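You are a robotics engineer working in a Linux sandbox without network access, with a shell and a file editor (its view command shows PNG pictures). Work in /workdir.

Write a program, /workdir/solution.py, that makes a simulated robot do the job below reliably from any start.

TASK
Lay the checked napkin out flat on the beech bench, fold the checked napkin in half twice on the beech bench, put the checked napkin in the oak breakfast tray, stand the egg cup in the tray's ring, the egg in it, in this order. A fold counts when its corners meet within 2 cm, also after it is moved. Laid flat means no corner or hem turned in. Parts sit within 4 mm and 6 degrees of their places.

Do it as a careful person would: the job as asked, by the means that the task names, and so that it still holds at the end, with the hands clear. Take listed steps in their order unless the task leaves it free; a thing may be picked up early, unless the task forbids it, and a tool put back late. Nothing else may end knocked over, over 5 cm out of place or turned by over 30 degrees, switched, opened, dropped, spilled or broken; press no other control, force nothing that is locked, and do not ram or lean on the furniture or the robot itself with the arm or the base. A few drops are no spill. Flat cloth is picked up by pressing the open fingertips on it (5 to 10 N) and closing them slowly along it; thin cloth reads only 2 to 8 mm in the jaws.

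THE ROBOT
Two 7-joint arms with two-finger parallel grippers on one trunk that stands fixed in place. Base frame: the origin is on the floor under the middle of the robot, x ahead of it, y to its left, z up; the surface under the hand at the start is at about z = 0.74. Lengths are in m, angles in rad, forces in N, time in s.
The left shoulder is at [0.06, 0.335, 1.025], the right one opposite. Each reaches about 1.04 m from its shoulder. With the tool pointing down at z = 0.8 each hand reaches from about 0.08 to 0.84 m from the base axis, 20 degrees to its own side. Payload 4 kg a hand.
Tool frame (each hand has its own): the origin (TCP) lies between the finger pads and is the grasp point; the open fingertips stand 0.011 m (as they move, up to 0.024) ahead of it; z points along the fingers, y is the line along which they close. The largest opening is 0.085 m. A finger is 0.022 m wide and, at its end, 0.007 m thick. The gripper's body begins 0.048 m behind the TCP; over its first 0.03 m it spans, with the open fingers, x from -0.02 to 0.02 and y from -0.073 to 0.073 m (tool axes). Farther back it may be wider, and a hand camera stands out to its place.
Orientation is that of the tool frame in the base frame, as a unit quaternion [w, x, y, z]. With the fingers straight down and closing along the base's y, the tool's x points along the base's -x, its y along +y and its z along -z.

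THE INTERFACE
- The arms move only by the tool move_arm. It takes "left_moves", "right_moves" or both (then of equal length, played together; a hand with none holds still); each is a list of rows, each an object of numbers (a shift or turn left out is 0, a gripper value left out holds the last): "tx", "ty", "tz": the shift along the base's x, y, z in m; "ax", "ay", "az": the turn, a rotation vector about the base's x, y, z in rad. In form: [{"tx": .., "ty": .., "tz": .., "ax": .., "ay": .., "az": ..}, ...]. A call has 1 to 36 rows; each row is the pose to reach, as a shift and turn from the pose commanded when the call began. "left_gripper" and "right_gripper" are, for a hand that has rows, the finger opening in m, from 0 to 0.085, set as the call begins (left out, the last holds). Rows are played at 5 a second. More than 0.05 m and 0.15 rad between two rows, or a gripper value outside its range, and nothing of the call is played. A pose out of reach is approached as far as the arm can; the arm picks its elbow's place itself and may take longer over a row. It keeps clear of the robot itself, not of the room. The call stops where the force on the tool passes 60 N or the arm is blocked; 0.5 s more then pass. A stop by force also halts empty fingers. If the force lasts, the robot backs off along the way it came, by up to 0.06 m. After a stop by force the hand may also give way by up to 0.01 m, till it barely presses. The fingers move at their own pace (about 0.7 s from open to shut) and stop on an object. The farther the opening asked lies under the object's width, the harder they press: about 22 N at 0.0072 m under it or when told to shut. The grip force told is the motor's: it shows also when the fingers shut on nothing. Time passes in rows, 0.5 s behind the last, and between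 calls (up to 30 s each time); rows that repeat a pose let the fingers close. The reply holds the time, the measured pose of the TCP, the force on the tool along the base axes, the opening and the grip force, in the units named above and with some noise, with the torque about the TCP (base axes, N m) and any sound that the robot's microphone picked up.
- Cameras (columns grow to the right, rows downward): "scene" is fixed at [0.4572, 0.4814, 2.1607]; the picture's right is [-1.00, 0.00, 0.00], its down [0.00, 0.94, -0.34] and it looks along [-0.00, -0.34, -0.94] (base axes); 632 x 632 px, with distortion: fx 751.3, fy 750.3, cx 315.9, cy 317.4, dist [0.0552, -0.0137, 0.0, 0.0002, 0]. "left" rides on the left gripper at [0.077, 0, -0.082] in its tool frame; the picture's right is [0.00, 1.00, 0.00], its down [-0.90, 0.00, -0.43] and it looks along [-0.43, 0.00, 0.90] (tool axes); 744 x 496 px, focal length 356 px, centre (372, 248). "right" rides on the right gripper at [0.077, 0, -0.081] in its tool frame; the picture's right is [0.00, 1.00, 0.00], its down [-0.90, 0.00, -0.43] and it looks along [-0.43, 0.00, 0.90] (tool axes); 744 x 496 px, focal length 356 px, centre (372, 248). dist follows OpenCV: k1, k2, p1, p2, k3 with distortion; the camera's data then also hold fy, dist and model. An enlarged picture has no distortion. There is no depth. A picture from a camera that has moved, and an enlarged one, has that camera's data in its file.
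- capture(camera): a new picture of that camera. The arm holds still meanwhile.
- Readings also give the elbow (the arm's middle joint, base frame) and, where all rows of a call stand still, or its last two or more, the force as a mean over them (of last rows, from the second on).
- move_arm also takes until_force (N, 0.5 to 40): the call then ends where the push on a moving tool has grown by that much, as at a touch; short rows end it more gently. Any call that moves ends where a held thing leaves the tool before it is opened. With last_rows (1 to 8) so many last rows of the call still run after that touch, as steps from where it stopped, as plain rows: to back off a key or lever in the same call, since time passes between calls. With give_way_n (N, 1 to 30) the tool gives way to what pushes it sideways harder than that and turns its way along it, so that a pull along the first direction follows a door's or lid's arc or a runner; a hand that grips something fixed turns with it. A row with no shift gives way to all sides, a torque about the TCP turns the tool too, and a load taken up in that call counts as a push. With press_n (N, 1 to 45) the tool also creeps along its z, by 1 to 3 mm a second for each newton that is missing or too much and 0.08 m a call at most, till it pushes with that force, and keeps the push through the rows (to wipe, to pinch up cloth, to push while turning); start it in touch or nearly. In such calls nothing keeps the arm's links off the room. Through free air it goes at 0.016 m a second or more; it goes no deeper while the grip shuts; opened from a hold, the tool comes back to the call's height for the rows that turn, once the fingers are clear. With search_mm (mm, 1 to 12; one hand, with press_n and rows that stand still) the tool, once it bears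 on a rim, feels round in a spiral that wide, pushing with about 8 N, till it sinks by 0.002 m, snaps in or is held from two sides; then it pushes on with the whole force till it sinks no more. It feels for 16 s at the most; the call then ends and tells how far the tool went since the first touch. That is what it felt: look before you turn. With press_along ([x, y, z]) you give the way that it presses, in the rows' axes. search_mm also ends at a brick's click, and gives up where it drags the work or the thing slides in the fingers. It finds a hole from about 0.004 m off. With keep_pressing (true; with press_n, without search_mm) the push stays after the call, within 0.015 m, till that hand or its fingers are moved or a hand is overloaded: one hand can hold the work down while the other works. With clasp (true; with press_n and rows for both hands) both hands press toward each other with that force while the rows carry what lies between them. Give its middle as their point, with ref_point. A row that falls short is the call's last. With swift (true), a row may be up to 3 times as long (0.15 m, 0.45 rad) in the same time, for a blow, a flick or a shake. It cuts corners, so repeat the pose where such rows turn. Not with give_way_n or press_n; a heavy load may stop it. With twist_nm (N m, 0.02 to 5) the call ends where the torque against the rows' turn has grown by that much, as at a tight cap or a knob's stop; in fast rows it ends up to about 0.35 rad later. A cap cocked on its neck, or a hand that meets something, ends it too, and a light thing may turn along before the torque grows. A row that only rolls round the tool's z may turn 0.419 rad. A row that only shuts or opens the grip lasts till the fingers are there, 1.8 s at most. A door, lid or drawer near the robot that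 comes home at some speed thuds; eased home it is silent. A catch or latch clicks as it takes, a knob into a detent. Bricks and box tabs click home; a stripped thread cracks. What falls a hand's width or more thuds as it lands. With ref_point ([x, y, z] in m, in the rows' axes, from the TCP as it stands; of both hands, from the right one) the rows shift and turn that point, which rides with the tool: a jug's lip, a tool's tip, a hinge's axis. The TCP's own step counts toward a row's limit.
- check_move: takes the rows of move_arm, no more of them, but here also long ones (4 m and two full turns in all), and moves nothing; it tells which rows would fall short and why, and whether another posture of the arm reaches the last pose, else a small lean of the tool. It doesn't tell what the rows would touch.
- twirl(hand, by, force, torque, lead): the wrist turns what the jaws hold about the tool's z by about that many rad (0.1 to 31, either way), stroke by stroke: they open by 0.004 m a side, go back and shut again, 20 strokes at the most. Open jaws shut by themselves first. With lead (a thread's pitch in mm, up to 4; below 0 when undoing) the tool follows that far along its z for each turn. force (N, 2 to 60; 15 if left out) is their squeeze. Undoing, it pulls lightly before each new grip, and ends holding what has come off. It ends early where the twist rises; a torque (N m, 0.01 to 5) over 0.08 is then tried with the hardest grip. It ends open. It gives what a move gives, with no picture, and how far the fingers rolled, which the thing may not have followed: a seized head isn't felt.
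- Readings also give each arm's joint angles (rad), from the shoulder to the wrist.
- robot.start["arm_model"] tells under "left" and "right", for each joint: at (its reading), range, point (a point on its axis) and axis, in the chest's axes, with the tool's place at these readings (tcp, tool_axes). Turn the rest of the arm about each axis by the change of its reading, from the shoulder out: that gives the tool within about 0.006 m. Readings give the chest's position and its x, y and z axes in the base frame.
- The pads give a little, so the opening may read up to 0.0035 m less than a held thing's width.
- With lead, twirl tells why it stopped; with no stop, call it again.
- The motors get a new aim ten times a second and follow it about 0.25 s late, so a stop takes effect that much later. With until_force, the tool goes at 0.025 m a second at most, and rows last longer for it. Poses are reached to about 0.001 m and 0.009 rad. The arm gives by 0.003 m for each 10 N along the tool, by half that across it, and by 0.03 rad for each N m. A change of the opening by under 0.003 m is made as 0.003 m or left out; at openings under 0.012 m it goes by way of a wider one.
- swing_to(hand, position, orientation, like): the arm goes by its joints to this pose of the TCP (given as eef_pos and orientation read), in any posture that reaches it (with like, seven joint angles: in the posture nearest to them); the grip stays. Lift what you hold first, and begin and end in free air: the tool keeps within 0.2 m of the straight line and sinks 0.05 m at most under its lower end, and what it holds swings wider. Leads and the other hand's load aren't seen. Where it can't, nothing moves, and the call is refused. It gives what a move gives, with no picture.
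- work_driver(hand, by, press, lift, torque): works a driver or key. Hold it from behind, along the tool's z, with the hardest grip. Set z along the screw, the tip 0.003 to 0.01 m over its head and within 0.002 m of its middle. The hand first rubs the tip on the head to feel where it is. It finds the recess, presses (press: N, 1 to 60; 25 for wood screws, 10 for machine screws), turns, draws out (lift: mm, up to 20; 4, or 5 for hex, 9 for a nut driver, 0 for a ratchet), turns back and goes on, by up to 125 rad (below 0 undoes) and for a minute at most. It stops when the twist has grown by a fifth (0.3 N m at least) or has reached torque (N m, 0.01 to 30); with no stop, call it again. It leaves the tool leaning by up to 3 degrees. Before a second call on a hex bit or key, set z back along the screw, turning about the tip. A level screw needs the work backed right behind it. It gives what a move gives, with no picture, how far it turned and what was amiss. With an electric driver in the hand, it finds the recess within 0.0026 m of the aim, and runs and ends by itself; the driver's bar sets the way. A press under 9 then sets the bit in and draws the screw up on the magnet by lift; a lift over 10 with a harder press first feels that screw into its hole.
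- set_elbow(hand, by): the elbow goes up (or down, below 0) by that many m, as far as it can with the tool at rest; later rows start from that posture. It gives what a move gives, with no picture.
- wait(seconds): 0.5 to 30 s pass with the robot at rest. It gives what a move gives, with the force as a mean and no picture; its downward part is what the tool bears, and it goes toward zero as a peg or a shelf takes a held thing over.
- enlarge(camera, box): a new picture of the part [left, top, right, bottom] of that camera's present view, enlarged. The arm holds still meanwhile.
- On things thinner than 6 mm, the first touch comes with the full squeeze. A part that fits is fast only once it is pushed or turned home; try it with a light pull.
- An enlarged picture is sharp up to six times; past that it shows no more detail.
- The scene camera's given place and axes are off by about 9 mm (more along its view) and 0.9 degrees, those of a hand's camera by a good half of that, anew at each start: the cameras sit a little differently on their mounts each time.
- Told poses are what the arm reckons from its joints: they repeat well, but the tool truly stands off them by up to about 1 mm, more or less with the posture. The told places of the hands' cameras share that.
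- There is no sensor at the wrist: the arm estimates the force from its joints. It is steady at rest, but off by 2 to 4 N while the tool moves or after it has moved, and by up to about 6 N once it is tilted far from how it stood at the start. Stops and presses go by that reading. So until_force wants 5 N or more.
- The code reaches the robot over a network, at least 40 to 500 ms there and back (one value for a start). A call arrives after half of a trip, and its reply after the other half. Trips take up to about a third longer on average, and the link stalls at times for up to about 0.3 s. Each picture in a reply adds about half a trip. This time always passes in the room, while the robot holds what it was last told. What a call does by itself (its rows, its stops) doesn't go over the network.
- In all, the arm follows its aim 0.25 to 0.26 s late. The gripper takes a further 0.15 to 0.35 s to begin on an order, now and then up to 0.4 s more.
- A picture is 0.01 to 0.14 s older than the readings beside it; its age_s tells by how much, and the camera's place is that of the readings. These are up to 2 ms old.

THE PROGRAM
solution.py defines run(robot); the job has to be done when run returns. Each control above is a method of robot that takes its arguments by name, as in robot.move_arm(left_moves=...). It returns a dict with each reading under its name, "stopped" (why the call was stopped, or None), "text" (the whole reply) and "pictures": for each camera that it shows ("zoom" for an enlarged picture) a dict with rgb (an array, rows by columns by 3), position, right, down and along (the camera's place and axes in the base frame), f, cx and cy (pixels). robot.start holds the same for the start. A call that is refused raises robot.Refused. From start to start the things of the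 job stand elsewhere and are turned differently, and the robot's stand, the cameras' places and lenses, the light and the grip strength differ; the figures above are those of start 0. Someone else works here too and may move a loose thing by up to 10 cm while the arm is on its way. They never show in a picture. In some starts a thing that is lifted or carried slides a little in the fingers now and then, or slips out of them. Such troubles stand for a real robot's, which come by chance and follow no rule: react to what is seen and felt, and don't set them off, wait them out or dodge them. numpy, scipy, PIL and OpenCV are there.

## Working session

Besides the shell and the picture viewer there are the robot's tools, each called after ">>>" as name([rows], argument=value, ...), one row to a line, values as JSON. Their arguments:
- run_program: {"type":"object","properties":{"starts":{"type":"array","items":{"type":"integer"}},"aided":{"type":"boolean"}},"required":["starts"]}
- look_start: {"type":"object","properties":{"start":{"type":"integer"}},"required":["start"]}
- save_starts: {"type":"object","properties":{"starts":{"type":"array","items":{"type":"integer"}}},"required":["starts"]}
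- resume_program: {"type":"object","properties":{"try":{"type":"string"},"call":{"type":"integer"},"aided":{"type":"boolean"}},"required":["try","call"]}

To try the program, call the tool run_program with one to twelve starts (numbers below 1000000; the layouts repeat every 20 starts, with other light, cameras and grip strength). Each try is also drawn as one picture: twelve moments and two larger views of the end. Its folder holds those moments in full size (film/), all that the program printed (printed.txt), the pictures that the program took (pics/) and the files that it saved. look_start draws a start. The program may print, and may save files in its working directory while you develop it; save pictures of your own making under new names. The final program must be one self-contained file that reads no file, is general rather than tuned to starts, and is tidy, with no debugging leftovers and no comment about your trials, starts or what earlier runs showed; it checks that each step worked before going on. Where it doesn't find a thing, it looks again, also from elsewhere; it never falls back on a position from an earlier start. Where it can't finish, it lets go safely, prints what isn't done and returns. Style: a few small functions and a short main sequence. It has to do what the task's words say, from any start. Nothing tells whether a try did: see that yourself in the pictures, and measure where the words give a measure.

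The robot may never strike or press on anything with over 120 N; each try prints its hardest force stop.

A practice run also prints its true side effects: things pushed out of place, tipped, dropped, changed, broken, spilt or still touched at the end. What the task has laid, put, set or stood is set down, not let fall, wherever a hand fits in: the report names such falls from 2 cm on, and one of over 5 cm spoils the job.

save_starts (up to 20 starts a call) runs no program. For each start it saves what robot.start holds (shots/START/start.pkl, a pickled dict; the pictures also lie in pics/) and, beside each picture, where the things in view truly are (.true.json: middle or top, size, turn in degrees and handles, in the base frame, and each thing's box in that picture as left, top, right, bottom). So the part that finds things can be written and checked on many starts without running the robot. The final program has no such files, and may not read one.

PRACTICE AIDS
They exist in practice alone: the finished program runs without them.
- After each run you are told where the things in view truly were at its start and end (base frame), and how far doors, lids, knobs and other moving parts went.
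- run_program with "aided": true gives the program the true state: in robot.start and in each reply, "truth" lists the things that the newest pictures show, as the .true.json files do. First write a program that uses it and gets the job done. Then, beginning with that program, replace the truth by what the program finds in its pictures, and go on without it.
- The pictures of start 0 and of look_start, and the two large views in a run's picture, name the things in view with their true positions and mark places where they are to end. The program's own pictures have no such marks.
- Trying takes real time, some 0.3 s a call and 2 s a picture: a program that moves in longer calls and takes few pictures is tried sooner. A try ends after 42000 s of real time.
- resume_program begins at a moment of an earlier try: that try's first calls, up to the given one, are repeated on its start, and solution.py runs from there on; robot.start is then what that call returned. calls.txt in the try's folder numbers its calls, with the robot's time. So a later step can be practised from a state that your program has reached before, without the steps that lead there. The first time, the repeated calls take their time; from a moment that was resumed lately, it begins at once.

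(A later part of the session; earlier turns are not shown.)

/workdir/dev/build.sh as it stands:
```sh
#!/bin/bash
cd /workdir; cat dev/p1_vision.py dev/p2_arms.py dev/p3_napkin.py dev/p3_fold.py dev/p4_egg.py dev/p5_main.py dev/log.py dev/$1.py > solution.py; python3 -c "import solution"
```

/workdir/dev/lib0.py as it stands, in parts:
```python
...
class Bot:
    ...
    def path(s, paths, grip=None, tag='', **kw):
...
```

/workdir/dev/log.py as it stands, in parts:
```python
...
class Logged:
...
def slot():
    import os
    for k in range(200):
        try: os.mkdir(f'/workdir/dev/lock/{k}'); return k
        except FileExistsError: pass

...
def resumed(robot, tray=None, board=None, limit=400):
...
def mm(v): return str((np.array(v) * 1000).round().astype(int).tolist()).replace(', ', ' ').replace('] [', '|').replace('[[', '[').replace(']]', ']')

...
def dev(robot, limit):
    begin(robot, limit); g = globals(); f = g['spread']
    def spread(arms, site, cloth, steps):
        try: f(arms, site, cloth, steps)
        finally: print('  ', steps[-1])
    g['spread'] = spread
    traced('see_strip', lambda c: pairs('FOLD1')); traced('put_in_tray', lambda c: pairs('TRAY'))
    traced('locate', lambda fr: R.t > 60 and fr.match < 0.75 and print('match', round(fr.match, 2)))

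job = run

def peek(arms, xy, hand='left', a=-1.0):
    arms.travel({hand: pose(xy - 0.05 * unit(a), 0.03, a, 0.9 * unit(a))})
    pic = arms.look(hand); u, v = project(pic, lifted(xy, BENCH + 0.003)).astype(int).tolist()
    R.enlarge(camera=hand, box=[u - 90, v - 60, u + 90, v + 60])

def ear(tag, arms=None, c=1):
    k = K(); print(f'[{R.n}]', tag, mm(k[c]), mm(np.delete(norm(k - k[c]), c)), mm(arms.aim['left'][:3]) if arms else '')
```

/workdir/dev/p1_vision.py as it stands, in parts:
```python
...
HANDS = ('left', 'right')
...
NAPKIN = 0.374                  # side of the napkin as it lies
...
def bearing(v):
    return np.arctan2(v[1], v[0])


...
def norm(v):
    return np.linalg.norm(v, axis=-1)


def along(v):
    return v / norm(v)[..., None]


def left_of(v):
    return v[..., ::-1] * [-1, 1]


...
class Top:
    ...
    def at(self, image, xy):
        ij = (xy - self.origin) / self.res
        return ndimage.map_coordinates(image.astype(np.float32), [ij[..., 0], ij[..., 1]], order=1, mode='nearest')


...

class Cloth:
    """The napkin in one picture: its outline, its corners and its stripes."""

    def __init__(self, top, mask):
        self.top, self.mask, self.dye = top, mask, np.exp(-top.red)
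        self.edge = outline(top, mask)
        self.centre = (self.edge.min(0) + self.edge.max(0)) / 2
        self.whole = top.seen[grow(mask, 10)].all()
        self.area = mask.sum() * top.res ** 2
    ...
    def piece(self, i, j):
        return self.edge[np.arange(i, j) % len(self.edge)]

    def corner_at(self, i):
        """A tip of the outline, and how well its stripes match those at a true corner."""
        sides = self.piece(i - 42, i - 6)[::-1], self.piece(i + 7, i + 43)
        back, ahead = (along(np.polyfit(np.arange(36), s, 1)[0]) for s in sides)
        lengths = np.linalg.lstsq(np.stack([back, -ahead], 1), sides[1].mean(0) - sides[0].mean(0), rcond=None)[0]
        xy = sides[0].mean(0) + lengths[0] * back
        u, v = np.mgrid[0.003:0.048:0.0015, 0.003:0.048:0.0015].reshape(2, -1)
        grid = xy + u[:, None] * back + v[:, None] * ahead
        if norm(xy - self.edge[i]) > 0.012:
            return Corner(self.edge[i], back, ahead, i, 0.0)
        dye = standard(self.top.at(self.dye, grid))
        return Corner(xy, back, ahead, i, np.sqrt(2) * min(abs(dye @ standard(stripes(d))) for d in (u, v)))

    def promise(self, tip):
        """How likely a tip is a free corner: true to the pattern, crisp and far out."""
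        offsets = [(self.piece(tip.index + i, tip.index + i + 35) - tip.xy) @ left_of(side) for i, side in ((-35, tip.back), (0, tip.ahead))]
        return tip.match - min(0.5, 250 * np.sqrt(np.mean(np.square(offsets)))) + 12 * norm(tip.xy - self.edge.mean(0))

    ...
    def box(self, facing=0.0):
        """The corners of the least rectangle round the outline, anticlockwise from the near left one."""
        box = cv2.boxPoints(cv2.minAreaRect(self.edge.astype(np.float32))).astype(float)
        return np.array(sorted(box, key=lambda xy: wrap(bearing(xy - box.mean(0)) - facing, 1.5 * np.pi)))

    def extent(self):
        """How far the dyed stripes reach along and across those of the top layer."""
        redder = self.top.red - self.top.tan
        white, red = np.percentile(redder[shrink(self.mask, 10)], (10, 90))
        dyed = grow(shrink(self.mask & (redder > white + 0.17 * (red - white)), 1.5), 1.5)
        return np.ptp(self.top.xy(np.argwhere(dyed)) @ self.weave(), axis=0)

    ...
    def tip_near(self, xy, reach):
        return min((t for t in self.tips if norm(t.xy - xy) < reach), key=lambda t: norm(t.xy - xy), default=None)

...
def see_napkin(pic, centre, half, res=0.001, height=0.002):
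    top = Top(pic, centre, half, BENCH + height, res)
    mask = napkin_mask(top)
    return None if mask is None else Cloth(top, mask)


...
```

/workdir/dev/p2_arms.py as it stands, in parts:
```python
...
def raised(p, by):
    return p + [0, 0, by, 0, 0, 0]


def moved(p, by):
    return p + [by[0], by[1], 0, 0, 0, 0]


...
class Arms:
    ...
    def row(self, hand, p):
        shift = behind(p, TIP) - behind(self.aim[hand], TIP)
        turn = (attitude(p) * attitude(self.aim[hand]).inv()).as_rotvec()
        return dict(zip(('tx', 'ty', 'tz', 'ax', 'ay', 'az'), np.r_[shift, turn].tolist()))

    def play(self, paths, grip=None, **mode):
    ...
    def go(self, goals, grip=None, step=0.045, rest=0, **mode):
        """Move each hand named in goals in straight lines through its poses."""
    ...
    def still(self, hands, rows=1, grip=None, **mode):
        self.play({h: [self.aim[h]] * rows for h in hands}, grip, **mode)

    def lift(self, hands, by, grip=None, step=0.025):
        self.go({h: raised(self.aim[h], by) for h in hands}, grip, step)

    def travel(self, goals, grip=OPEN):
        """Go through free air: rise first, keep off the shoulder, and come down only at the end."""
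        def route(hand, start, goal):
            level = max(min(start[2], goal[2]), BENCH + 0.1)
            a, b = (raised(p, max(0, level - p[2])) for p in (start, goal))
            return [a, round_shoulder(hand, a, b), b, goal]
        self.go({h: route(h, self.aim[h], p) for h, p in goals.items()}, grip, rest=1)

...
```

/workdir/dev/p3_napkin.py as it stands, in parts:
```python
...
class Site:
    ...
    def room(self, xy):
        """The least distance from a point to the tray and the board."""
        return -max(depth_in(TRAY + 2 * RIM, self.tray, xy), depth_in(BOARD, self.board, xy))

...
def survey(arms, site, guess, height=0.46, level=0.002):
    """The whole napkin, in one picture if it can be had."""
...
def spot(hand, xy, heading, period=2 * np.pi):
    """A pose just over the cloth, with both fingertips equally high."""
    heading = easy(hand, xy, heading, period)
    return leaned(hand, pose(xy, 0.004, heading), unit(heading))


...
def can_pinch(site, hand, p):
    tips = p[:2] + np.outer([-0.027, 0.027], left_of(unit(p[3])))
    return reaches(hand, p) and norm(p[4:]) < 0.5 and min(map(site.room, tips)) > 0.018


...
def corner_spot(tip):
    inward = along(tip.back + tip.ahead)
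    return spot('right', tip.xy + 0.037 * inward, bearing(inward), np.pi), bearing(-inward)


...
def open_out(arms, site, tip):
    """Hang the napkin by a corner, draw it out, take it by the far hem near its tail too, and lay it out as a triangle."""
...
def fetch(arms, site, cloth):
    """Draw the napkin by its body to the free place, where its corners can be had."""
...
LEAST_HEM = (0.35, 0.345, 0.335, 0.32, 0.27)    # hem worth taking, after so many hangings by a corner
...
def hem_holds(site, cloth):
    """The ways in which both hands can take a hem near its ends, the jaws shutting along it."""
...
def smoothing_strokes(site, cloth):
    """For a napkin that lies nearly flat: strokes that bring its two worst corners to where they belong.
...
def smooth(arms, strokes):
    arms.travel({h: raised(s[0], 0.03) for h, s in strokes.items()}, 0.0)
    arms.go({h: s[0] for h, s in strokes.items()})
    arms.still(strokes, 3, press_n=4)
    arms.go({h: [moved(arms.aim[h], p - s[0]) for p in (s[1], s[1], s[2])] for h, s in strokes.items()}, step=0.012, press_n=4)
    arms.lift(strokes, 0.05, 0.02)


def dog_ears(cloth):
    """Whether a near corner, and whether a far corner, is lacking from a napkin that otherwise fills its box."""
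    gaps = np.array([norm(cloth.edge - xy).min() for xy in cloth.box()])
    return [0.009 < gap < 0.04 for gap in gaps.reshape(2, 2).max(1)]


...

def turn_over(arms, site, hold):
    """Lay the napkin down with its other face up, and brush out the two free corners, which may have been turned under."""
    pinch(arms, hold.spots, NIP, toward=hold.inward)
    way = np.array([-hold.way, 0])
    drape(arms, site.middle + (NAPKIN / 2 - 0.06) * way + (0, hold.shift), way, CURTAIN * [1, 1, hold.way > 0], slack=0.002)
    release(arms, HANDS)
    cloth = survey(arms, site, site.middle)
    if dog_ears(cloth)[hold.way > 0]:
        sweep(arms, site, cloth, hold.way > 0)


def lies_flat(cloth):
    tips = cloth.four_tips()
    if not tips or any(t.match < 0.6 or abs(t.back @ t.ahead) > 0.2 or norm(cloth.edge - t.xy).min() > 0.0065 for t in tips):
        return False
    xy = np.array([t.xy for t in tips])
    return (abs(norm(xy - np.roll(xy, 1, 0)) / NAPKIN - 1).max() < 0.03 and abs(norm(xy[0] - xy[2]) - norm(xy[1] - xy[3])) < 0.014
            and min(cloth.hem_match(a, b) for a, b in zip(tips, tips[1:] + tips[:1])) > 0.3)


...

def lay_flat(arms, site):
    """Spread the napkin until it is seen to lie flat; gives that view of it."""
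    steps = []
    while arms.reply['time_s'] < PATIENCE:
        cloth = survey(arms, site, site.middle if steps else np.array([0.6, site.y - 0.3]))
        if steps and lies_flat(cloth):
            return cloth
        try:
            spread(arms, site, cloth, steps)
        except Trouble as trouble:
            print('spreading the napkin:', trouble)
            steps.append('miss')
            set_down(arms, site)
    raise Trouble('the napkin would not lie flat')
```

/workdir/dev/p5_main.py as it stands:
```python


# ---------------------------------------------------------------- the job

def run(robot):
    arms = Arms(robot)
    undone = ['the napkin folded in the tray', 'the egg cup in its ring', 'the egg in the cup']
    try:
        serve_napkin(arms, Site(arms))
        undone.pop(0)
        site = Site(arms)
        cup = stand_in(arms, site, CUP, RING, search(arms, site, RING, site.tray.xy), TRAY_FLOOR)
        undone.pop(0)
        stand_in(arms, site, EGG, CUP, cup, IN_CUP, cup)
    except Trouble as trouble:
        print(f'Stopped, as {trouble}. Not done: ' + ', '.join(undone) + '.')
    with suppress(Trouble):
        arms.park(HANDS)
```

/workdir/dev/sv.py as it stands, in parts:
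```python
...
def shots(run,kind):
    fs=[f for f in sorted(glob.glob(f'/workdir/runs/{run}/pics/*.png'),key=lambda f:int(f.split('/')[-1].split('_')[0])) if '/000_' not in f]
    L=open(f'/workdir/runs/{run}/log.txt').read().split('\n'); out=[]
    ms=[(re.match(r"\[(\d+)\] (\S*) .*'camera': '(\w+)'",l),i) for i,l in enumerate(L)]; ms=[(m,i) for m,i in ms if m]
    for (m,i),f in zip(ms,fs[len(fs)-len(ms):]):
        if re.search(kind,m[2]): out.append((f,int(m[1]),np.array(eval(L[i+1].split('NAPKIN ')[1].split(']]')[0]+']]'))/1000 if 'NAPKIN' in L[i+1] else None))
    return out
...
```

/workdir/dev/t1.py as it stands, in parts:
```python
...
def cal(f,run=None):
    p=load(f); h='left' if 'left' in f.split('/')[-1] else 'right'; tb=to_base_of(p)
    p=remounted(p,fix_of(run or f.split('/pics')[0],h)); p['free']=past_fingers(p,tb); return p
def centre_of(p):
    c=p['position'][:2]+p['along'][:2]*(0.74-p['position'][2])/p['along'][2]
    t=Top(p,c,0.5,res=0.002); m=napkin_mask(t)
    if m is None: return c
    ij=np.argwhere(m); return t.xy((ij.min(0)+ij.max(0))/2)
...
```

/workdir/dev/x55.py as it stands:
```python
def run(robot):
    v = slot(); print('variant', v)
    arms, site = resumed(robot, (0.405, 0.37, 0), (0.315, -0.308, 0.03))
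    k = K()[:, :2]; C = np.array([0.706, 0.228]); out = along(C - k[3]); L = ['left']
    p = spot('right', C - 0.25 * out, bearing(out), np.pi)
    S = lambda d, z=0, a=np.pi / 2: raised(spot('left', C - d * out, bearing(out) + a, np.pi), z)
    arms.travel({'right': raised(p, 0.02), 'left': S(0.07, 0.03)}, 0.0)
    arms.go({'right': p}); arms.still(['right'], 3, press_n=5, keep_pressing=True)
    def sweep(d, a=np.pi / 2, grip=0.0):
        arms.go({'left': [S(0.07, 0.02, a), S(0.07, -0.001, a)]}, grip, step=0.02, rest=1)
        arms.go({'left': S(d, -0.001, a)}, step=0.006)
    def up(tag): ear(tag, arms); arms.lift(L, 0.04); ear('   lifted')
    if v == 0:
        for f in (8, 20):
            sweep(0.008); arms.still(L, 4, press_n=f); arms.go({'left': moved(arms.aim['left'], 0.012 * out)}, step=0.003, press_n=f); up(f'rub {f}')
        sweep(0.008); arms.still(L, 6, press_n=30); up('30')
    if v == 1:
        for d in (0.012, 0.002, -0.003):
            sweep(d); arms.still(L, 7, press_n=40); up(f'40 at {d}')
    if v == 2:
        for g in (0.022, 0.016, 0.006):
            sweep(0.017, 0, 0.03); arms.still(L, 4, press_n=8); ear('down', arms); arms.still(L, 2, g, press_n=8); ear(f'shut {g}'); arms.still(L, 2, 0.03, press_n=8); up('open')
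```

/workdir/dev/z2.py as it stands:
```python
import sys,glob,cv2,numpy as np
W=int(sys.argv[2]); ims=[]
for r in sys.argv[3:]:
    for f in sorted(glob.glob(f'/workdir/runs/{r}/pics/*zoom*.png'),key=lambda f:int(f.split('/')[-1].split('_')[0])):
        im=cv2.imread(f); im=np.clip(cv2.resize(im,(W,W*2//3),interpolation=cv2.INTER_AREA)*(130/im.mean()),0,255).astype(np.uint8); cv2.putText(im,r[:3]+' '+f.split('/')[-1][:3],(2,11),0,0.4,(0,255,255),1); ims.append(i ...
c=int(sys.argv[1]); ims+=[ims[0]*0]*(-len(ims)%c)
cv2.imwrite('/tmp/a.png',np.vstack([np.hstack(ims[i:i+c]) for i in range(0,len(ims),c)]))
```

View /tmp/a.png

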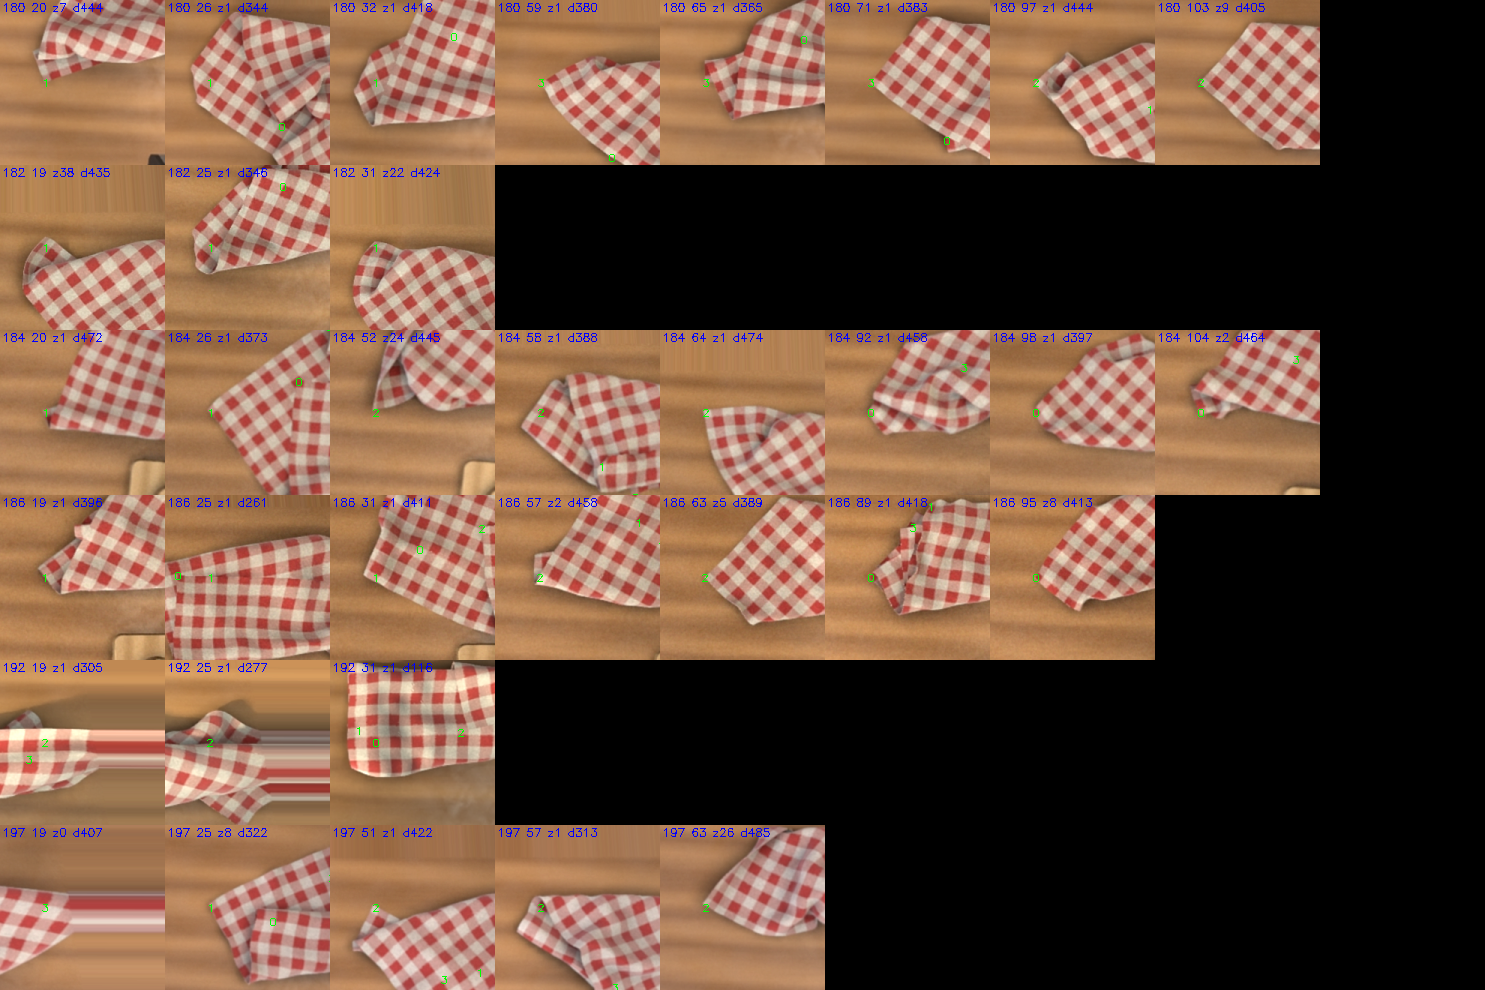

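```bash
cd /workdir; rm -rf dev/lock/*; python3 - <<'E'
s=open('dev/x55.py').read()
s=s[:s.index('    if v == 0:')]+'''    for d, back in ([(0.002, 0.0), (0.002, 0.006), (0.002, 0.012)], [(0.006, 0.008), (-0.002, 0.008), (-0.02, 0)])[v]:
        sweep(d); arms.still(L, 4, press_n=7); ear('down', arms)
        arms.go({'left': moved(arms.aim['left'], -back * out)}, step=0.003, press_n=7); up(f'{d} {back}')
        if d == 0.002 and back == 0.006 or d == -0.002: peek(arms, C - 0.015 * out); arms.travel({'left': S(0.07, 0.03)}, 0.0)
'''
open('dev/x55.py','w').write(s)
E
dev/build.sh x55
```

```text
(no output)
```

>>> resume_program(try="225_start182", call=67, aided=true)

```text
start 182: the program ran to its end; ended at 234 s after 25 calls; force stops 0; side effects: napkin is still touched; picture: runs/236_start182/film.png
truly, at the start (base frame, m): checked napkin middle [0.558, -0.334, 0.759], its own corners [[0.585, -0.296, 0.741], [0.645, -0.387, 0.741], [0.528, -0.406, 0.741], [0.434, -0.224, 0.741]], 27% lying open; beech bench top [0.585, 0.19, 0.74], turned -90.0 degrees; oak breakfast tray top [0.443, 0.37, 0.746], turned -90.0 degrees; egg cup middle [0.307, -0.345, 0.771], turned 163.0 degrees; boiled egg middle [0.314, -0.263, 0.777], turned 2.0 degrees; egg board middle [0.315, -0.308, 0.752], turned 2.0 degrees; oak breakfast tray middle [0.405, 0.37, 0.751], turned -90.0 degrees
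truly, at the end (base frame, m): checked napkin middle [0.527, 0.037, 0.741], its own corners [[0.331, 0.213, 0.742], [0.695, 0.215, 0.758], [0.714, -0.145, 0.748], [0.352, -0.155, 0.741]], 98% lying open; beech bench top [0.585, 0.19, 0.74], turned -90.0 degrees; oak breakfast tray top [0.443, 0.37, 0.746], turned -90.0 degrees; boiled egg middle [0.314, -0.263, 0.777], turned 2.0 degrees; oak breakfast tray middle [0.405, 0.37, 0.751], turned -90.0 degrees; egg board middle [0.315, -0.308, 0.752], turned 2.0 degrees
variant 0
[9] down [707 227 740] [376 372 521] [706 226 739]
[10] 0.002 0.0 [707 227 740] [376 372 521] [706 226 739]
[11]    lifted [696 219 758] [365 365 508] 
[14] down [708 226 740] [377 371 521] [705 227 739]
[15] 0.002 0.006 [705 223 740] [374 368 517] [703 224 739]
[16]    lifted [695 216 758] [364 362 506] 
[23] down [708 227 740] [377 372 522] [706 226 739]
[24] 0.002 0.012 [701 219 740] [370 364 512] [699 217 739]
[25]    lifted [695 215 758] [364 361 505]
```

>>> resume_program(try="225_start182", call=67, aided=true)

```text
start 182: the program ran to its end; ended at 235 s after 25 calls; force stops 0; side effects: napkin is still touched; picture: runs/237_start182/film.png
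truly, at the start (base frame, m): checked napkin middle [0.558, -0.334, 0.759], its own corners [[0.585, -0.296, 0.741], [0.645, -0.387, 0.741], [0.528, -0.406, 0.741], [0.434, -0.224, 0.741]], 27% lying open; beech bench top [0.585, 0.19, 0.74], turned -90.0 degrees; oak breakfast tray top [0.443, 0.37, 0.746], turned -90.0 degrees; egg cup middle [0.307, -0.345, 0.771], turned 163.0 degrees; boiled egg middle [0.314, -0.263, 0.777], turned 2.0 degrees; egg board middle [0.315, -0.308, 0.752], turned 2.0 degrees; oak breakfast tray middle [0.405, 0.37, 0.751], turned -90.0 degrees
truly, at the end (base frame, m): checked napkin middle [0.527, 0.037, 0.741], its own corners [[0.331, 0.213, 0.742], [0.703, 0.224, 0.749], [0.714, -0.145, 0.748], [0.352, -0.155, 0.741]], 99% lying open; beech bench top [0.585, 0.19, 0.74], turned -90.0 degrees; egg cup middle [0.307, -0.345, 0.771], turned 163.0 degrees; boiled egg middle [0.314, -0.263, 0.777], turned 2.0 degrees; oak breakfast tray middle [0.405, 0.37, 0.751], turned -90.0 degrees; egg board middle [0.315, -0.308, 0.752], turned 2.0 degrees
variant 1
[9] down [706 225 740] [375 370 519] [704 223 739]
[10] 0.006 0.008 [702 221 740] [371 366 514] [699 219 739]
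[11]    lifted [694 215 756] [363 361 504] 
[14] down [705 225 740] [374 370 519] [709 230 738]
[15] -0.002 0.008 [701 223 740] [370 368 514] [706 227 738]
[16]    lifted [701 222 749] [370 367 514] 
[23] down [703 224 749] [372 369 517] [720 242 738]
[24] -0.02 0 [703 224 749] [372 369 517] [720 242 738]
[25]    lifted [703 224 749] [372 369 517]
```

```bash
cd /workdir; python3 dev/z2.py 2 420 236_start182 237_start182
```

```text
(no output)
```

View /tmp/a.png

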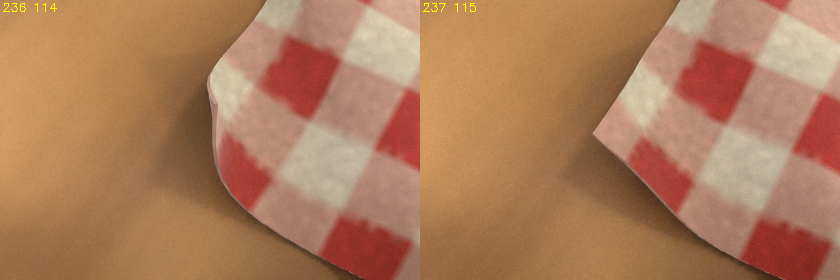

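```bash
cd /workdir; rm -rf dev/lock/*; cat > dev/ed.py <<'E'
def sub(f,a,b):
    s=open(f).read(); assert s.count(a)==1,(f,a,s.count(a)); open(f,'w').write(s.replace(a,b))
def cut(f,a,b,new=''):
    s=open(f).read(); i=s.index(a); j=s.index(b,i); open(f,'w').write(s[:i]+new+s[j:])
V,A,N,F,G,M=('/workdir/dev/'+n+'.py' for n in ('p1_vision','p2_arms','p3_napkin','p3_fold','p4_egg','p5_main'))
E
PYTHONPATH=dev python3 - <<'E'
from ed import *
sub(V,'''    def extent(self):''','''    def ears(self):
        """The corners that are turned in between two straight hems: where each belongs, and the way out through it."""
        for xy in self.box():
            i = np.argmin(abs((self.edge - xy) @ left_of(along(xy - self.centre))) + 0.5 * norm(self.edge - xy))
            sides = [(i + sense * np.arange(30, 90)) % len(self.edge) for sense in (-1, 1)]
            corner, back, ahead = meeting(*self.edge[sides])
            tip, gap = self.tip_near(corner, 0.015), norm(self.edge - corner).min()
            hemmed = abs(back @ ahead) < 0.2 and abs(self.hemlike[sides].mean(1)).min() > 0.6
            if hemmed and gap < 0.025 and (not tip or not self.lies_open(tip)):
                yield corner, -along(back + ahead)

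    def lies_open(self, tip):
        return tip.match > 0.6 and abs(tip.back @ tip.ahead) < 0.2 and norm(self.edge - tip.xy).min() < 0.0065

    def extent(self):''')
sub(V,'''        sides = self.piece(i - 42, i - 6)[::-1], self.piece(i + 7, i + 43)
        back, ahead = (along(np.polyfit(np.arange(36), s, 1)[0]) for s in sides)
        lengths = np.linalg.lstsq(np.stack([back, -ahead], 1), sides[1].mean(0) - sides[0].mean(0), rcond=None)[0]
        xy = sides[0].mean(0) + lengths[0] * back
''','''        xy, back, ahead = meeting(self.piece(i - 42, i - 6)[::-1], self.piece(i + 7, i + 43))
''')
sub(V,'''class Cloth:''','''def meeting(first, second):
    """Where the lines through two rows of points meet, and the direction of each row."""
    a, b = (along(np.polyfit(np.arange(len(row)), row, 1)[0]) for row in (first, second))
    lengths = np.linalg.lstsq(np.stack([a, -b], 1), second.mean(0) - first.mean(0), rcond=None)[0]
    return first.mean(0) + lengths[0] * a, a, b


class Cloth:''')
sub(N,"any(t.match < 0.6 or abs(t.back @ t.ahead) > 0.2 or norm(cloth.edge - t.xy).min() > 0.0065 for t in tips)","not all(map(cloth.lies_open, tips))")
cut(N,'def dog_ears','def turn_over','''def open_ear(arms, corner, out):
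    """Brush open a corner that is turned up while the other hand holds the napkin, and bend its crease back.

    That takes an inward nudge on the very tip, so the nudges step outward until they are past it.
    """
    hand, other = HANDS if out[1] > 0 else HANDS[::-1]
    start, *nudges = (raised(spot(hand, corner + d * out, bearing(left_of(out)), np.pi), -0.001) for d in (-0.07, *np.arange(-3, 10, 3) / 1000))
    anchor = spot(other, corner - 0.26 * out, bearing(left_of(out)), np.pi)
    arms.travel({hand: raised(start, 0.02), other: raised(anchor, 0.02)}, 0.0)
    arms.go({hand: start, other: anchor}, step=0.01)
    arms.still([other], 3, press_n=5, keep_pressing=True)
    for p in nudges:
        arms.go({hand: [np.r_[arms.aim[hand][:2], p[2:]], p]}, step=0.006)
        arms.play({hand: [moved(arms.aim[hand], -d * out) for d in (0, 0, 0, 0, 0.003, 0.006, 0.008)]}, press_n=7)
    arms.lift(HANDS, 0.05)


''')
cut(N,'''    cloth = survey(arms, site, site.middle)
    if dog_ears''','''

def lies_flat''')
sub(N,'"""Lay the napkin down with its other face up, and brush out the two free corners, which may have been turned under."""','"""Lay the napkin down with its other face up, so that what was turned under can be got at."""')
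cut(N,'def spread(','def lay_flat','''def spread(arms, site, cloth, steps):
    """One more step toward a flat napkin; `steps` names those before it, and this one is added."""
    hung = [step for step in steps if step in ('corner', 'fetch', 'hem', 'turn')]
    hems, corners = (len(list(takewhile(kinds.__contains__, hung[::-1]))) for kinds in (('hem', 'turn'), ('corner',)))
    touches = list(takewhile(('smooth', 'ear', 'miss').__contains__, steps[::-1]))
    strokes = smoothing_strokes(site, cloth)
    ears = [ear for ear in cloth.ears() if site.room(ear[0]) > 0.012] if cloth.area > 0.93 * NAPKIN ** 2 else []
    hold = max((h for h in hem_holds(site, cloth) if h.length > LEAST_HEM[min(corners, 4)]), key=lambda h: h.merit, default=None)
    tips = sorted((t for t in cloth.tips if can_pinch(site, 'right', corner_spot(t)[0])),
                  key=lambda t: 6 * norm(t.xy - (site.near, site.y)) - cloth.promise(t))
    if ears and touches.count('ear') < 2 and ('smooth' in touches or not strokes):
        steps.append('ear')
        open_ear(arms, *ears[-touches.count('ear')])
    elif hung and strokes and touches.count('smooth') < 2 - bool(ears) and 'miss' not in touches:
        steps.append('smooth')
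        smooth(arms, strokes)
    elif hold and hems < 9 and steps[-4:].count('miss') < 2:
        turn = hung[-3:] == ['hem'] * 3 or ears and hung[-2:] == ['hem'] * 2
        steps.append('turn' if turn else 'hem')
        (turn_over if turn else hang_flat)(arms, site, hold)
    elif tips and steps[-6:].count('miss') < 3:
        steps.append('corner')
        open_out(arms, site, tips[(steps[-5:-1] == ['corner', 'miss'] * 2) % len(tips)])
    else:
        steps.append('fetch')
        fetch(arms, site, cloth)


''')
E
cat > dev/x56.py <<'E'

def run(robot):
    v = slot(); arms, site = resumed(robot, (0.405, 0.37, 0), (0.315, -0.308, 0.03))
    cloth = survey(arms, site, site.middle)
    for corner, out in list(cloth.ears()):
        print('ear', mm(corner)); open_ear(arms, corner + (0, 0.0015, -0.002, 0.004)[v % 4] * out, out); ear('after')
    cloth = survey(arms, site, site.middle); print(lies_flat(cloth))
E
dev/build.sh x56; cat > dev/t23.py <<'E'
import sys; sys.path.insert(0,'/workdir/dev')
from sv import *
for run in sys.argv[1:]:
    for f,n,K in shots(run,'survey'):
        p=cal(f); c=see_napkin(p,centre_of(p),0.36)
        if c.area<0.93*NAPKIN**2: continue
        o=[]
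        for xy,out in c.ears():
            j=np.argmin(norm(K[:,:2]-xy)); o.append(f'c{j} {(xy*1000).round().astype(int).tolist()} off{(xy-K[j,:2])@out*1000:.0f} z{K[j,2]*1000-740:.0f} gap{norm(c.edge-xy).min()*1000:.0f} sides{[round(norm(xy-K[(j+s)%4,:2])*1000) for s in (1,3)]}')
        print(run[-3:],n,(norm(K-np.roll(K,1,0))*1000).round().astype(int).tolist(),o)
E
python3 dev/t23.py 225_start18{0,2,4,6} 225_start19{2,7}
```

```text
180 132 [346, 343, 340, 362] []
182 67 [369, 355, 357, 362] ['c2 [718, -138] off-2 z8 gap1 sides[367, 350]', 'c1 [701, 231] off25 z10 gap11 sides[376, 371]']
182 74 [367, 355, 353, 368] ['c1 [711, 237] off25 z10 gap11 sides[372, 371]']
182 90 [373, 354, 353, 359] ['c1 [686, 198] off25 z10 gap12 sides[371, 371]']
182 97 [370, 357, 359, 368] ['c1 [697, 211] off24 z10 gap11 sides[376, 372]']
182 104 [371, 357, 357, 369] ['c1 [704, 216] off24 z10 gap11 sides[375, 373]']
182 141 [371, 342, 349, 373] []
182 148 [373, 344, 344, 372] []
182 155 [372, 344, 346, 372] []
184 133 [370, 358, 365, 356] []
184 140 [370, 360, 369, 370] []
186 124 [372, 361, 358, 351] ['c1 [686, 234] off9 z7 gap9 sides[364, 367]']
186 131 [369, 361, 370, 360] ['c1 [694, 272] off10 z3 gap10 sides[375, 370]']
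186 138 [368, 360, 368, 364] ['c1 [697, 295] off10 z5 gap9 sides[373, 369]']
186 154 [362, 362, 363, 347] ['c3 [302, -105] off9 z1 gap15 sides[357, 362]', 'c1 [676, 235] off7 z5 gap7 sides[366, 368]']
192 60 [373, 358, 360, 375] []
192 67 [372, 363, 375, 377] []
197 108 [348, 350, 354, 356] ['c1 [336, 173] off29 z18 gap18 sides[370, 373]', 'c3 [746, -166] off39 z15 gap21 sides[380, 378]']
```

>>> resume_program(try="225_start182", call=67, aided=true)

```text
start 182: the program crashed; ended at 228 s after 20 calls; force stops 1, the hardest at 67 N; side effects: none; picture: runs/238_start182/film.png
truly, at the start (base frame, m): checked napkin middle [0.558, -0.334, 0.759], its own corners [[0.585, -0.296, 0.741], [0.645, -0.387, 0.741], [0.528, -0.406, 0.741], [0.434, -0.224, 0.741]], 27% lying open; beech bench top [0.585, 0.19, 0.74], turned -90.0 degrees; oak breakfast tray top [0.443, 0.37, 0.746], turned -90.0 degrees; egg cup middle [0.307, -0.345, 0.771], turned 163.0 degrees; boiled egg middle [0.314, -0.263, 0.777], turned 2.0 degrees; egg board middle [0.315, -0.308, 0.752], turned 2.0 degrees; oak breakfast tray middle [0.405, 0.37, 0.751], turned -90.0 degrees
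truly, at the end (base frame, m): checked napkin middle [0.529, 0.034, 0.741], its own corners [[0.333, 0.213, 0.742], [0.687, 0.207, 0.75], [0.72, -0.148, 0.745], [0.353, -0.154, 0.741]], 98% lying open; beech bench top [0.585, 0.19, 0.74], turned -90.0 degrees; oak breakfast tray top [0.443, 0.37, 0.746], turned -90.0 degrees; egg cup middle [0.307, -0.345, 0.771], turned 163.0 degrees; boiled egg middle [0.314, -0.263, 0.777], turned 2.0 degrees; oak breakfast tray middle [0.405, 0.37, 0.751], turned -90.0 degrees; egg board middle [0.315, -0.308, 0.752], turned 2.0 degrees
[5] t=194 seen 0.99 m0.53 [369 367 377 366] h0.68 | 0.99 [369 355 357 362] 0.751 ear [718 -139]
[19] after [687 207 750] [354 357 492] 
ear [702 229]
  [20] ['open_ear', 'travel', 'go'] stopped in row 12 (left hand): the force on the tool passed its limit  []
Traceback (most recent call last):
  File "solution.py", line 1443, in run
    print('ear', mm(corner)); open_ear(arms, corner + (0, 0.0015, -0.002, 0.004)[v % 4] * out, out); ear('after')
                              ~~~~~~~~^^^^^^^^^^^^^^^^^^^^^^^^^^^^^^^^^^^^^^^^^^^^^^^^^^^^^^^^^^^^^
  File "solution.py", line 915, in open_ear
    arms.travel({hand: raised(start, 0.02), other: raised(anchor, 0.02)}, 0.0)
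    ~~~~~~~~~~~^^^^^^^^^^^^^^^^^^^^^^^^^^^^^^^^^^^^^^^^^^^^^^^^^^^^^^^^^^^^^^^
  File "solution.py", line 572, in travel
    self.go({h: route(h, self.aim[h], p) for h, p in goals.items()}, grip, rest=1)
    ~~~~~~~^^^^^^^^^^^^^^^^^^^^^^^^^^^^^^^^^^^^^^^^^^^^^^^^^^^^^^^^^^^^^^^^^^^^^^^
  File "solution.py", line 558, in go
    self.play({h: np.stack([np.interp(times, marks, k) for k in way.T], 1) for h, way in ways.items()}, grip, **mode)
    ~~~~~~~~~^^^^^^^^^^^^^^^^^^^^^^^^^^^^^^^^^^^^^^^^^^^^^^^^^^^^^^^^^^^^^^^^^^^^^^^^^^^^^^^^^^^^^^^^^^^^^^^^^^^^^^^^
  File "solution.py", line 544, in play
    raise Trouble(self.reply['stopped'])
<run_path>.Trouble: stopped in row 12 (left hand): the force on the tool passed its limit at 67 N (the readings are from after the stop) (hand on the other arm); the commanded pose is now the measured one
```

>>> resume_program(try="225_start182", call=67, aided=true)

```text
start 182: the program crashed; ended at 228 s after 20 calls; force stops 1, the hardest at 68 N; side effects: none; picture: runs/239_start182/film.png
truly, at the start (base frame, m): checked napkin middle [0.558, -0.334, 0.759], its own corners [[0.585, -0.296, 0.741], [0.645, -0.387, 0.741], [0.528, -0.406, 0.741], [0.434, -0.224, 0.741]], 27% lying open; beech bench top [0.585, 0.19, 0.74], turned -90.0 degrees; oak breakfast tray top [0.443, 0.37, 0.746], turned -90.0 degrees; egg cup middle [0.307, -0.345, 0.771], turned 163.0 degrees; boiled egg middle [0.314, -0.263, 0.777], turned 2.0 degrees; egg board middle [0.315, -0.308, 0.752], turned 2.0 degrees; oak breakfast tray middle [0.405, 0.37, 0.751], turned -90.0 degrees
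truly, at the end (base frame, m): checked napkin middle [0.528, 0.035, 0.741], its own corners [[0.333, 0.213, 0.742], [0.686, 0.207, 0.75], [0.721, -0.147, 0.745], [0.353, -0.154, 0.741]], 98% lying open; beech bench top [0.585, 0.19, 0.74], turned -90.0 degrees; oak breakfast tray top [0.443, 0.37, 0.746], turned -90.0 degrees; egg cup middle [0.307, -0.345, 0.771], turned 163.0 degrees; boiled egg middle [0.314, -0.263, 0.777], turned 2.0 degrees; oak breakfast tray middle [0.405, 0.37, 0.751], turned -90.0 degrees
[5] t=194 seen 0.99 m0.53 [369 367 377 366] h0.68 | 0.99 [369 355 357 362] 0.751 ear [718 -139]
[19] after [686 207 750] [353 356 491] 
ear [702 229]
  [20] ['open_ear', 'travel', 'go'] stopped in row 12 (left hand): the force on the tool passed its limit  []
Traceback (most recent call last):
  File "solution.py", line 1443, in run
    print('ear', mm(corner)); open_ear(arms, corner + (0, 0.0015, -0.002, 0.004)[v % 4] * out, out); ear('after')
                              ~~~~~~~~^^^^^^^^^^^^^^^^^^^^^^^^^^^^^^^^^^^^^^^^^^^^^^^^^^^^^^^^^^^^^
  File "solution.py", line 915, in open_ear
    arms.travel({hand: raised(start, 0.02), other: raised(anchor, 0.02)}, 0.0)
    ~~~~~~~~~~~^^^^^^^^^^^^^^^^^^^^^^^^^^^^^^^^^^^^^^^^^^^^^^^^^^^^^^^^^^^^^^^
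  File "solution.py", line 572, in travel
    self.go({h: route(h, self.aim[h], p) for h, p in goals.items()}, grip, rest=1)
    ~~~~~~~^^^^^^^^^^^^^^^^^^^^^^^^^^^^^^^^^^^^^^^^^^^^^^^^^^^^^^^^^^^^^^^^^^^^^^^
  File "solution.py", line 558, in go
    self.play({h: np.stack([np.interp(times, marks, k) for k in way.T], 1) for h, way in ways.items()}, grip, **mode)
    ~~~~~~~~~^^^^^^^^^^^^^^^^^^^^^^^^^^^^^^^^^^^^^^^^^^^^^^^^^^^^^^^^^^^^^^^^^^^^^^^^^^^^^^^^^^^^^^^^^^^^^^^^^^^^^^^^
  File "solution.py", line 544, in play
    raise Trouble(self.reply['stopped'])
<run_path>.Trouble: stopped in row 12 (left hand): the force on the tool passed its limit at 68 N (the readings are from after the stop) (hand on the other arm); the commanded pose is now the measured one
```

```bash
cd /workdir; rm -rf dev/lock/*; PYTHONPATH=dev python3 - <<'E'
from ed import *
sub(N,"corner - 0.26 * out, bearing(left_of(out)), np.pi)","corner - 0.4 * out, 0, np.pi)")
sub(N,"for d in (-0.07, *","for d in (-0.06, *")
sub(N,"ears and hung[-2:] == ['hem'] * 2","ears and hems > 0 and 'turn' not in hung[-2:]")
sub(V,"if hemmed and gap < 0.025 and","if hemmed and 0.004 < gap < 0.025 and")
from sv import *
for run,nn in (('225_start182',(141,148,155)),('225_start180',(132,))):
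  for f,n,K in shots(run,'survey'):
    if n not in nn: continue
    p=cal(f); s=see_napkin(p,centre_of(p),0.36)
    xy=min(s.box(),key=lambda b:norm(b-K[1,:2]))
    i = np.argmin(abs((s.edge - xy) @ left_of(along(xy - s.centre))) + 0.5 * norm(s.edge - xy))
    sides = [(i + sense * np.arange(30, 90)) % len(s.edge) for sense in (-1, 1)]
    corner, back, ahead = meeting(*s.edge[sides]); print(n,xy,corner,back@ahead,s.hemlike[sides].mean(1),norm(s.edge-corner).min(),s.area/NAPKIN**2,[t.match for t in s.tips if norm(t.xy-corner)<0.015])
E
dev/build.sh x56
```

```text
Traceback (most recent call last):
  File "<stdin>", line 6, in <module>
  File "/workdir/dev/sv.py", line 3, in <module>
    from t1 import *
  File "/workdir/dev/t1.py", line 2, in <module>
    from p1_vision import *; from ld import *
    ^^^^^^^^^^^^^^^^^^^^^^^
  File "/workdir/dev/p1_vision.py", line 6, in <module>
    import cv2
ModuleNotFoundError: No module named 'cv2'
```

>>> resume_program(try="225_start182", call=67, aided=true)

```text
start 182: the program ran to its end; ended at 227 s after 21 calls; force stops 0; side effects: none; picture: runs/240_start182/film.png
truly, at the start (base frame, m): checked napkin middle [0.558, -0.334, 0.759], its own corners [[0.585, -0.296, 0.741], [0.645, -0.387, 0.741], [0.528, -0.406, 0.741], [0.434, -0.224, 0.741]], 27% lying open; beech bench top [0.585, 0.19, 0.74], turned -90.0 degrees; oak breakfast tray top [0.443, 0.37, 0.746], turned -90.0 degrees; egg cup middle [0.307, -0.345, 0.771], turned 163.0 degrees; boiled egg middle [0.314, -0.263, 0.777], turned 2.0 degrees; egg board middle [0.315, -0.308, 0.752], turned 2.0 degrees; oak breakfast tray middle [0.405, 0.37, 0.751], turned -90.0 degrees
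truly, at the end (base frame, m): checked napkin middle [0.528, 0.038, 0.741], its own corners [[0.335, 0.217, 0.742], [0.698, 0.221, 0.758], [0.716, -0.144, 0.749], [0.352, -0.154, 0.741]], 99% lying open; beech bench top [0.585, 0.19, 0.74], turned -90.0 degrees; oak breakfast tray top [0.443, 0.37, 0.746], turned -90.0 degrees; egg cup middle [0.307, -0.345, 0.771], turned 163.0 degrees; boiled egg middle [0.314, -0.263, 0.777], turned 2.0 degrees; oak breakfast tray middle [0.405, 0.37, 0.751], turned -90.0 degrees
[5] t=194 seen 0.99 m0.53 [369 367 377 366] h0.68 | 0.99 [369 355 357 362] 0.751 ear [702 229]
[19] after [698 221 758] [363 366 511] 
[21] t=227 seen 1.00 m0.77 [372 369 378 373] h0.71 | 0.99 [371 363 366 364] 0.758 False
```

>>> resume_program(try="225_start182", call=67, aided=true)

```text
start 182: the program ran to its end; ended at 227 s after 21 calls; force stops 0; side effects: none; picture: runs/241_start182/film.png
truly, at the start (base frame, m): checked napkin middle [0.558, -0.334, 0.759], its own corners [[0.585, -0.296, 0.741], [0.645, -0.387, 0.741], [0.528, -0.406, 0.741], [0.434, -0.224, 0.741]], 27% lying open; beech bench top [0.585, 0.19, 0.74], turned -90.0 degrees; oak breakfast tray top [0.443, 0.37, 0.746], turned -90.0 degrees; egg cup middle [0.307, -0.345, 0.771], turned 163.0 degrees; boiled egg middle [0.314, -0.263, 0.777], turned 2.0 degrees; egg board middle [0.315, -0.308, 0.752], turned 2.0 degrees; oak breakfast tray middle [0.405, 0.37, 0.751], turned -90.0 degrees
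truly, at the end (base frame, m): checked napkin middle [0.527, 0.038, 0.741], its own corners [[0.333, 0.215, 0.742], [0.697, 0.22, 0.756], [0.715, -0.145, 0.749], [0.352, -0.154, 0.741]], 99% lying open; beech bench top [0.585, 0.19, 0.74], turned -90.0 degrees; oak breakfast tray top [0.443, 0.37, 0.746], turned -90.0 degrees; egg cup middle [0.307, -0.345, 0.771], turned 163.0 degrees; boiled egg middle [0.314, -0.263, 0.777], turned 2.0 degrees; oak breakfast tray middle [0.405, 0.37, 0.751], turned -90.0 degrees
[5] t=194 seen 0.99 m0.53 [369 367 377 366] h0.68 | 0.99 [369 355 357 362] 0.751 ear [702 229]
[19] after [697 220 756] [364 366 509] 
[21] t=227 seen 1.00 m0.75 [370 368 377 375] h0.70 | 0.99 [369 364 366 363] 0.756 False
```

```bash
cd /workdir; cat > dev/t24.py <<'E'
import sys,re,numpy as np
for run in sys.argv[2:]:
  L=open(f'/workdir/runs/{run}/log.txt').read().split('\n'); c=int(sys.argv[1]); o=[]
  for a,b in zip(L,L[1:]):
    m=re.match(r'\[(\d+)\] (\S*)',a)
    if m and 'open_ear' in m[2] and 'NAPKIN' in b:
        K=np.array(eval(b.split('NAPKIN ')[1].split(']]')[0]+']]')); d=(K[c]-K[(c+2)%4])[:2]; d=d/np.linalg.norm(d)
        P=[np.array(eval(x))*1000 for x in re.findall(r' [lr] (\[[^\]]*\])',a)]; p=min(P,key=lambda p:np.linalg.norm(p-K[c]))
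        if 'travel' in m[2]: O=K[c,:2]; o.append('\n')
        o.append(f'f{(p[:2]-O)@d:.0f}/{p[2]-764:.0f} t{(K[c,:2]-O)@d:.0f}/{K[c,2]-740}')
  print(run,' | '.join(o))
E
python3 dev/t24.py 1 240_start182 241_start182; cd dev; python3 - <<'E'
from sv import *
for run,nn in (('225_start182',(141,148,155)),('225_start180',(132,))):
  for f,n,K in shots(run,'survey'):
    if n not in nn: continue
    p=cal(f); s=see_napkin(p,centre_of(p),0.36)
    xy=min(s.box(),key=lambda b:norm(b-K[1,:2]))
    i = np.argmin(abs((s.edge - xy) @ left_of(along(xy - s.centre))) + 0.5 * norm(s.edge - xy))
    sides = [(i + sense * np.arange(30, 90)) % len(s.edge) for sense in (-1, 1)]
    corner, back, ahead = meeting(*s.edge[sides]); print(n,xy,corner,back@ahead,s.hemlike[sides].mean(1),norm(s.edge-corner).min(),s.area/NAPKIN**2,[t.match for t in s.tips if norm(t.xy-corner)<0.015])
E
```

```text
240_start182 
 | f-36/22 t0/10 | f-37/4 t0/10 | f-37/4 t0/10 | f21/2 t27/1 | f16/1 t21/0 | f21/1 t26/0 | f16/1 t22/0 | f24/1 t29/0 | f19/1 t25/0 | f27/1 t32/0 | f21/1 t27/0 | f30/1 t35/0 | f25/1 t30/0 | f23/47 t15/18
241_start182 
 | f-35/23 t0/10 | f-33/3 t0/10 | f-34/3 t-1/10 | f21/3 t27/2 | f16/1 t22/0 | f23/1 t27/0 | f17/1 t22/0 | f25/1 t30/0 | f19/1 t23/0 | f30/1 t33/0 | f24/1 t27/0 | f33/1 t32/0 | f26/1 t27/0 | f24/46 t14/16
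141 [0.31639421 0.21238014] [0.31466882 0.2129721 ] 0.0837974150775703 [-0.92542748  0.96303923] 0.02713438997536849 0.9989061740398638 []
148 [0.28174925 0.21272491] [0.27903103 0.20832722] 0.07327574736668953 [-0.93721009  0.92774781] 0.02646208839384991 0.9916211501615716 []
155 [0.28199679 0.21238743] [0.27930215 0.20808627] 0.06955577106948009 [-0.93472226  0.94006942] 0.02604725716564426 0.992793617203809 []
132 [0.71171719 0.13323419] [0.70052727 0.13453637] -0.026415072433788437 [-0.96340663  0.92795491] 0.027273951280362127 0.9527581572249707 []
```

```bash
cd /workdir/dev; rm -rf lock/*; python3 - <<'E'
from ed import *
sub(N,"*np.arange(-3, 10, 3) / 1000","*np.arange(3, 14, 2.5) / 1000")
sub(N,'''    for p in nudges:
        arms.go({hand: [np.r_[arms.aim[hand][:2], p[2:]], p]}, step=0.006)
''','''    arms.go({hand: moved(nudges[0], -0.012 * out)}, step=0.006)
    for p in nudges:
        arms.go({hand: [raised(arms.aim[hand], 0.005), raised(p, 0.004), raised(p, 0.004), p]}, step=0.008)
''')
sub(V,"0.004 < gap < 0.025","0.004 < gap < 0.032")
sub(N,"for d in (-0.06, *","for d in (-0.07, *")
E
cd ..; dev/build.sh x56
```

```text
(no output)
```

>>> resume_program(try="225_start182", call=67, aided=true)

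```text
start 182: the program ran to its end; ended at 230 s after 22 calls; force stops 0; side effects: none; picture: runs/242_start182/film.png
truly, at the start (base frame, m): checked napkin middle [0.558, -0.334, 0.759], its own corners [[0.585, -0.296, 0.741], [0.645, -0.387, 0.741], [0.528, -0.406, 0.741], [0.434, -0.224, 0.741]], 27% lying open; beech bench top [0.585, 0.19, 0.74], turned -90.0 degrees; oak breakfast tray top [0.443, 0.37, 0.746], turned -90.0 degrees; egg cup middle [0.307, -0.345, 0.771], turned 163.0 degrees; boiled egg middle [0.314, -0.263, 0.777], turned 2.0 degrees; egg board middle [0.315, -0.308, 0.752], turned 2.0 degrees; oak breakfast tray middle [0.405, 0.37, 0.751], turned -90.0 degrees
truly, at the end (base frame, m): checked napkin middle [0.526, 0.037, 0.741], its own corners [[0.331, 0.213, 0.742], [0.701, 0.222, 0.749], [0.714, -0.145, 0.748], [0.352, -0.155, 0.741]], 98% lying open; beech bench top [0.585, 0.19, 0.74], turned -90.0 degrees; oak breakfast tray top [0.443, 0.37, 0.746], turned -90.0 degrees; egg cup middle [0.307, -0.345, 0.771], turned 163.0 degrees; boiled egg middle [0.314, -0.263, 0.777], turned 2.0 degrees; oak breakfast tray middle [0.405, 0.37, 0.751], turned -90.0 degrees
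[5] t=194 seen 0.99 m0.53 [369 367 377 366] h0.68 | 0.99 [369 355 357 362] 0.751 ear [702 229]
[20] after [701 222 749] [370 367 514] 
[22] t=230 seen 0.99 m0.75 [369 367 373 375] h0.65 | 0.98 [369 370 367 362] 0.751 False
```

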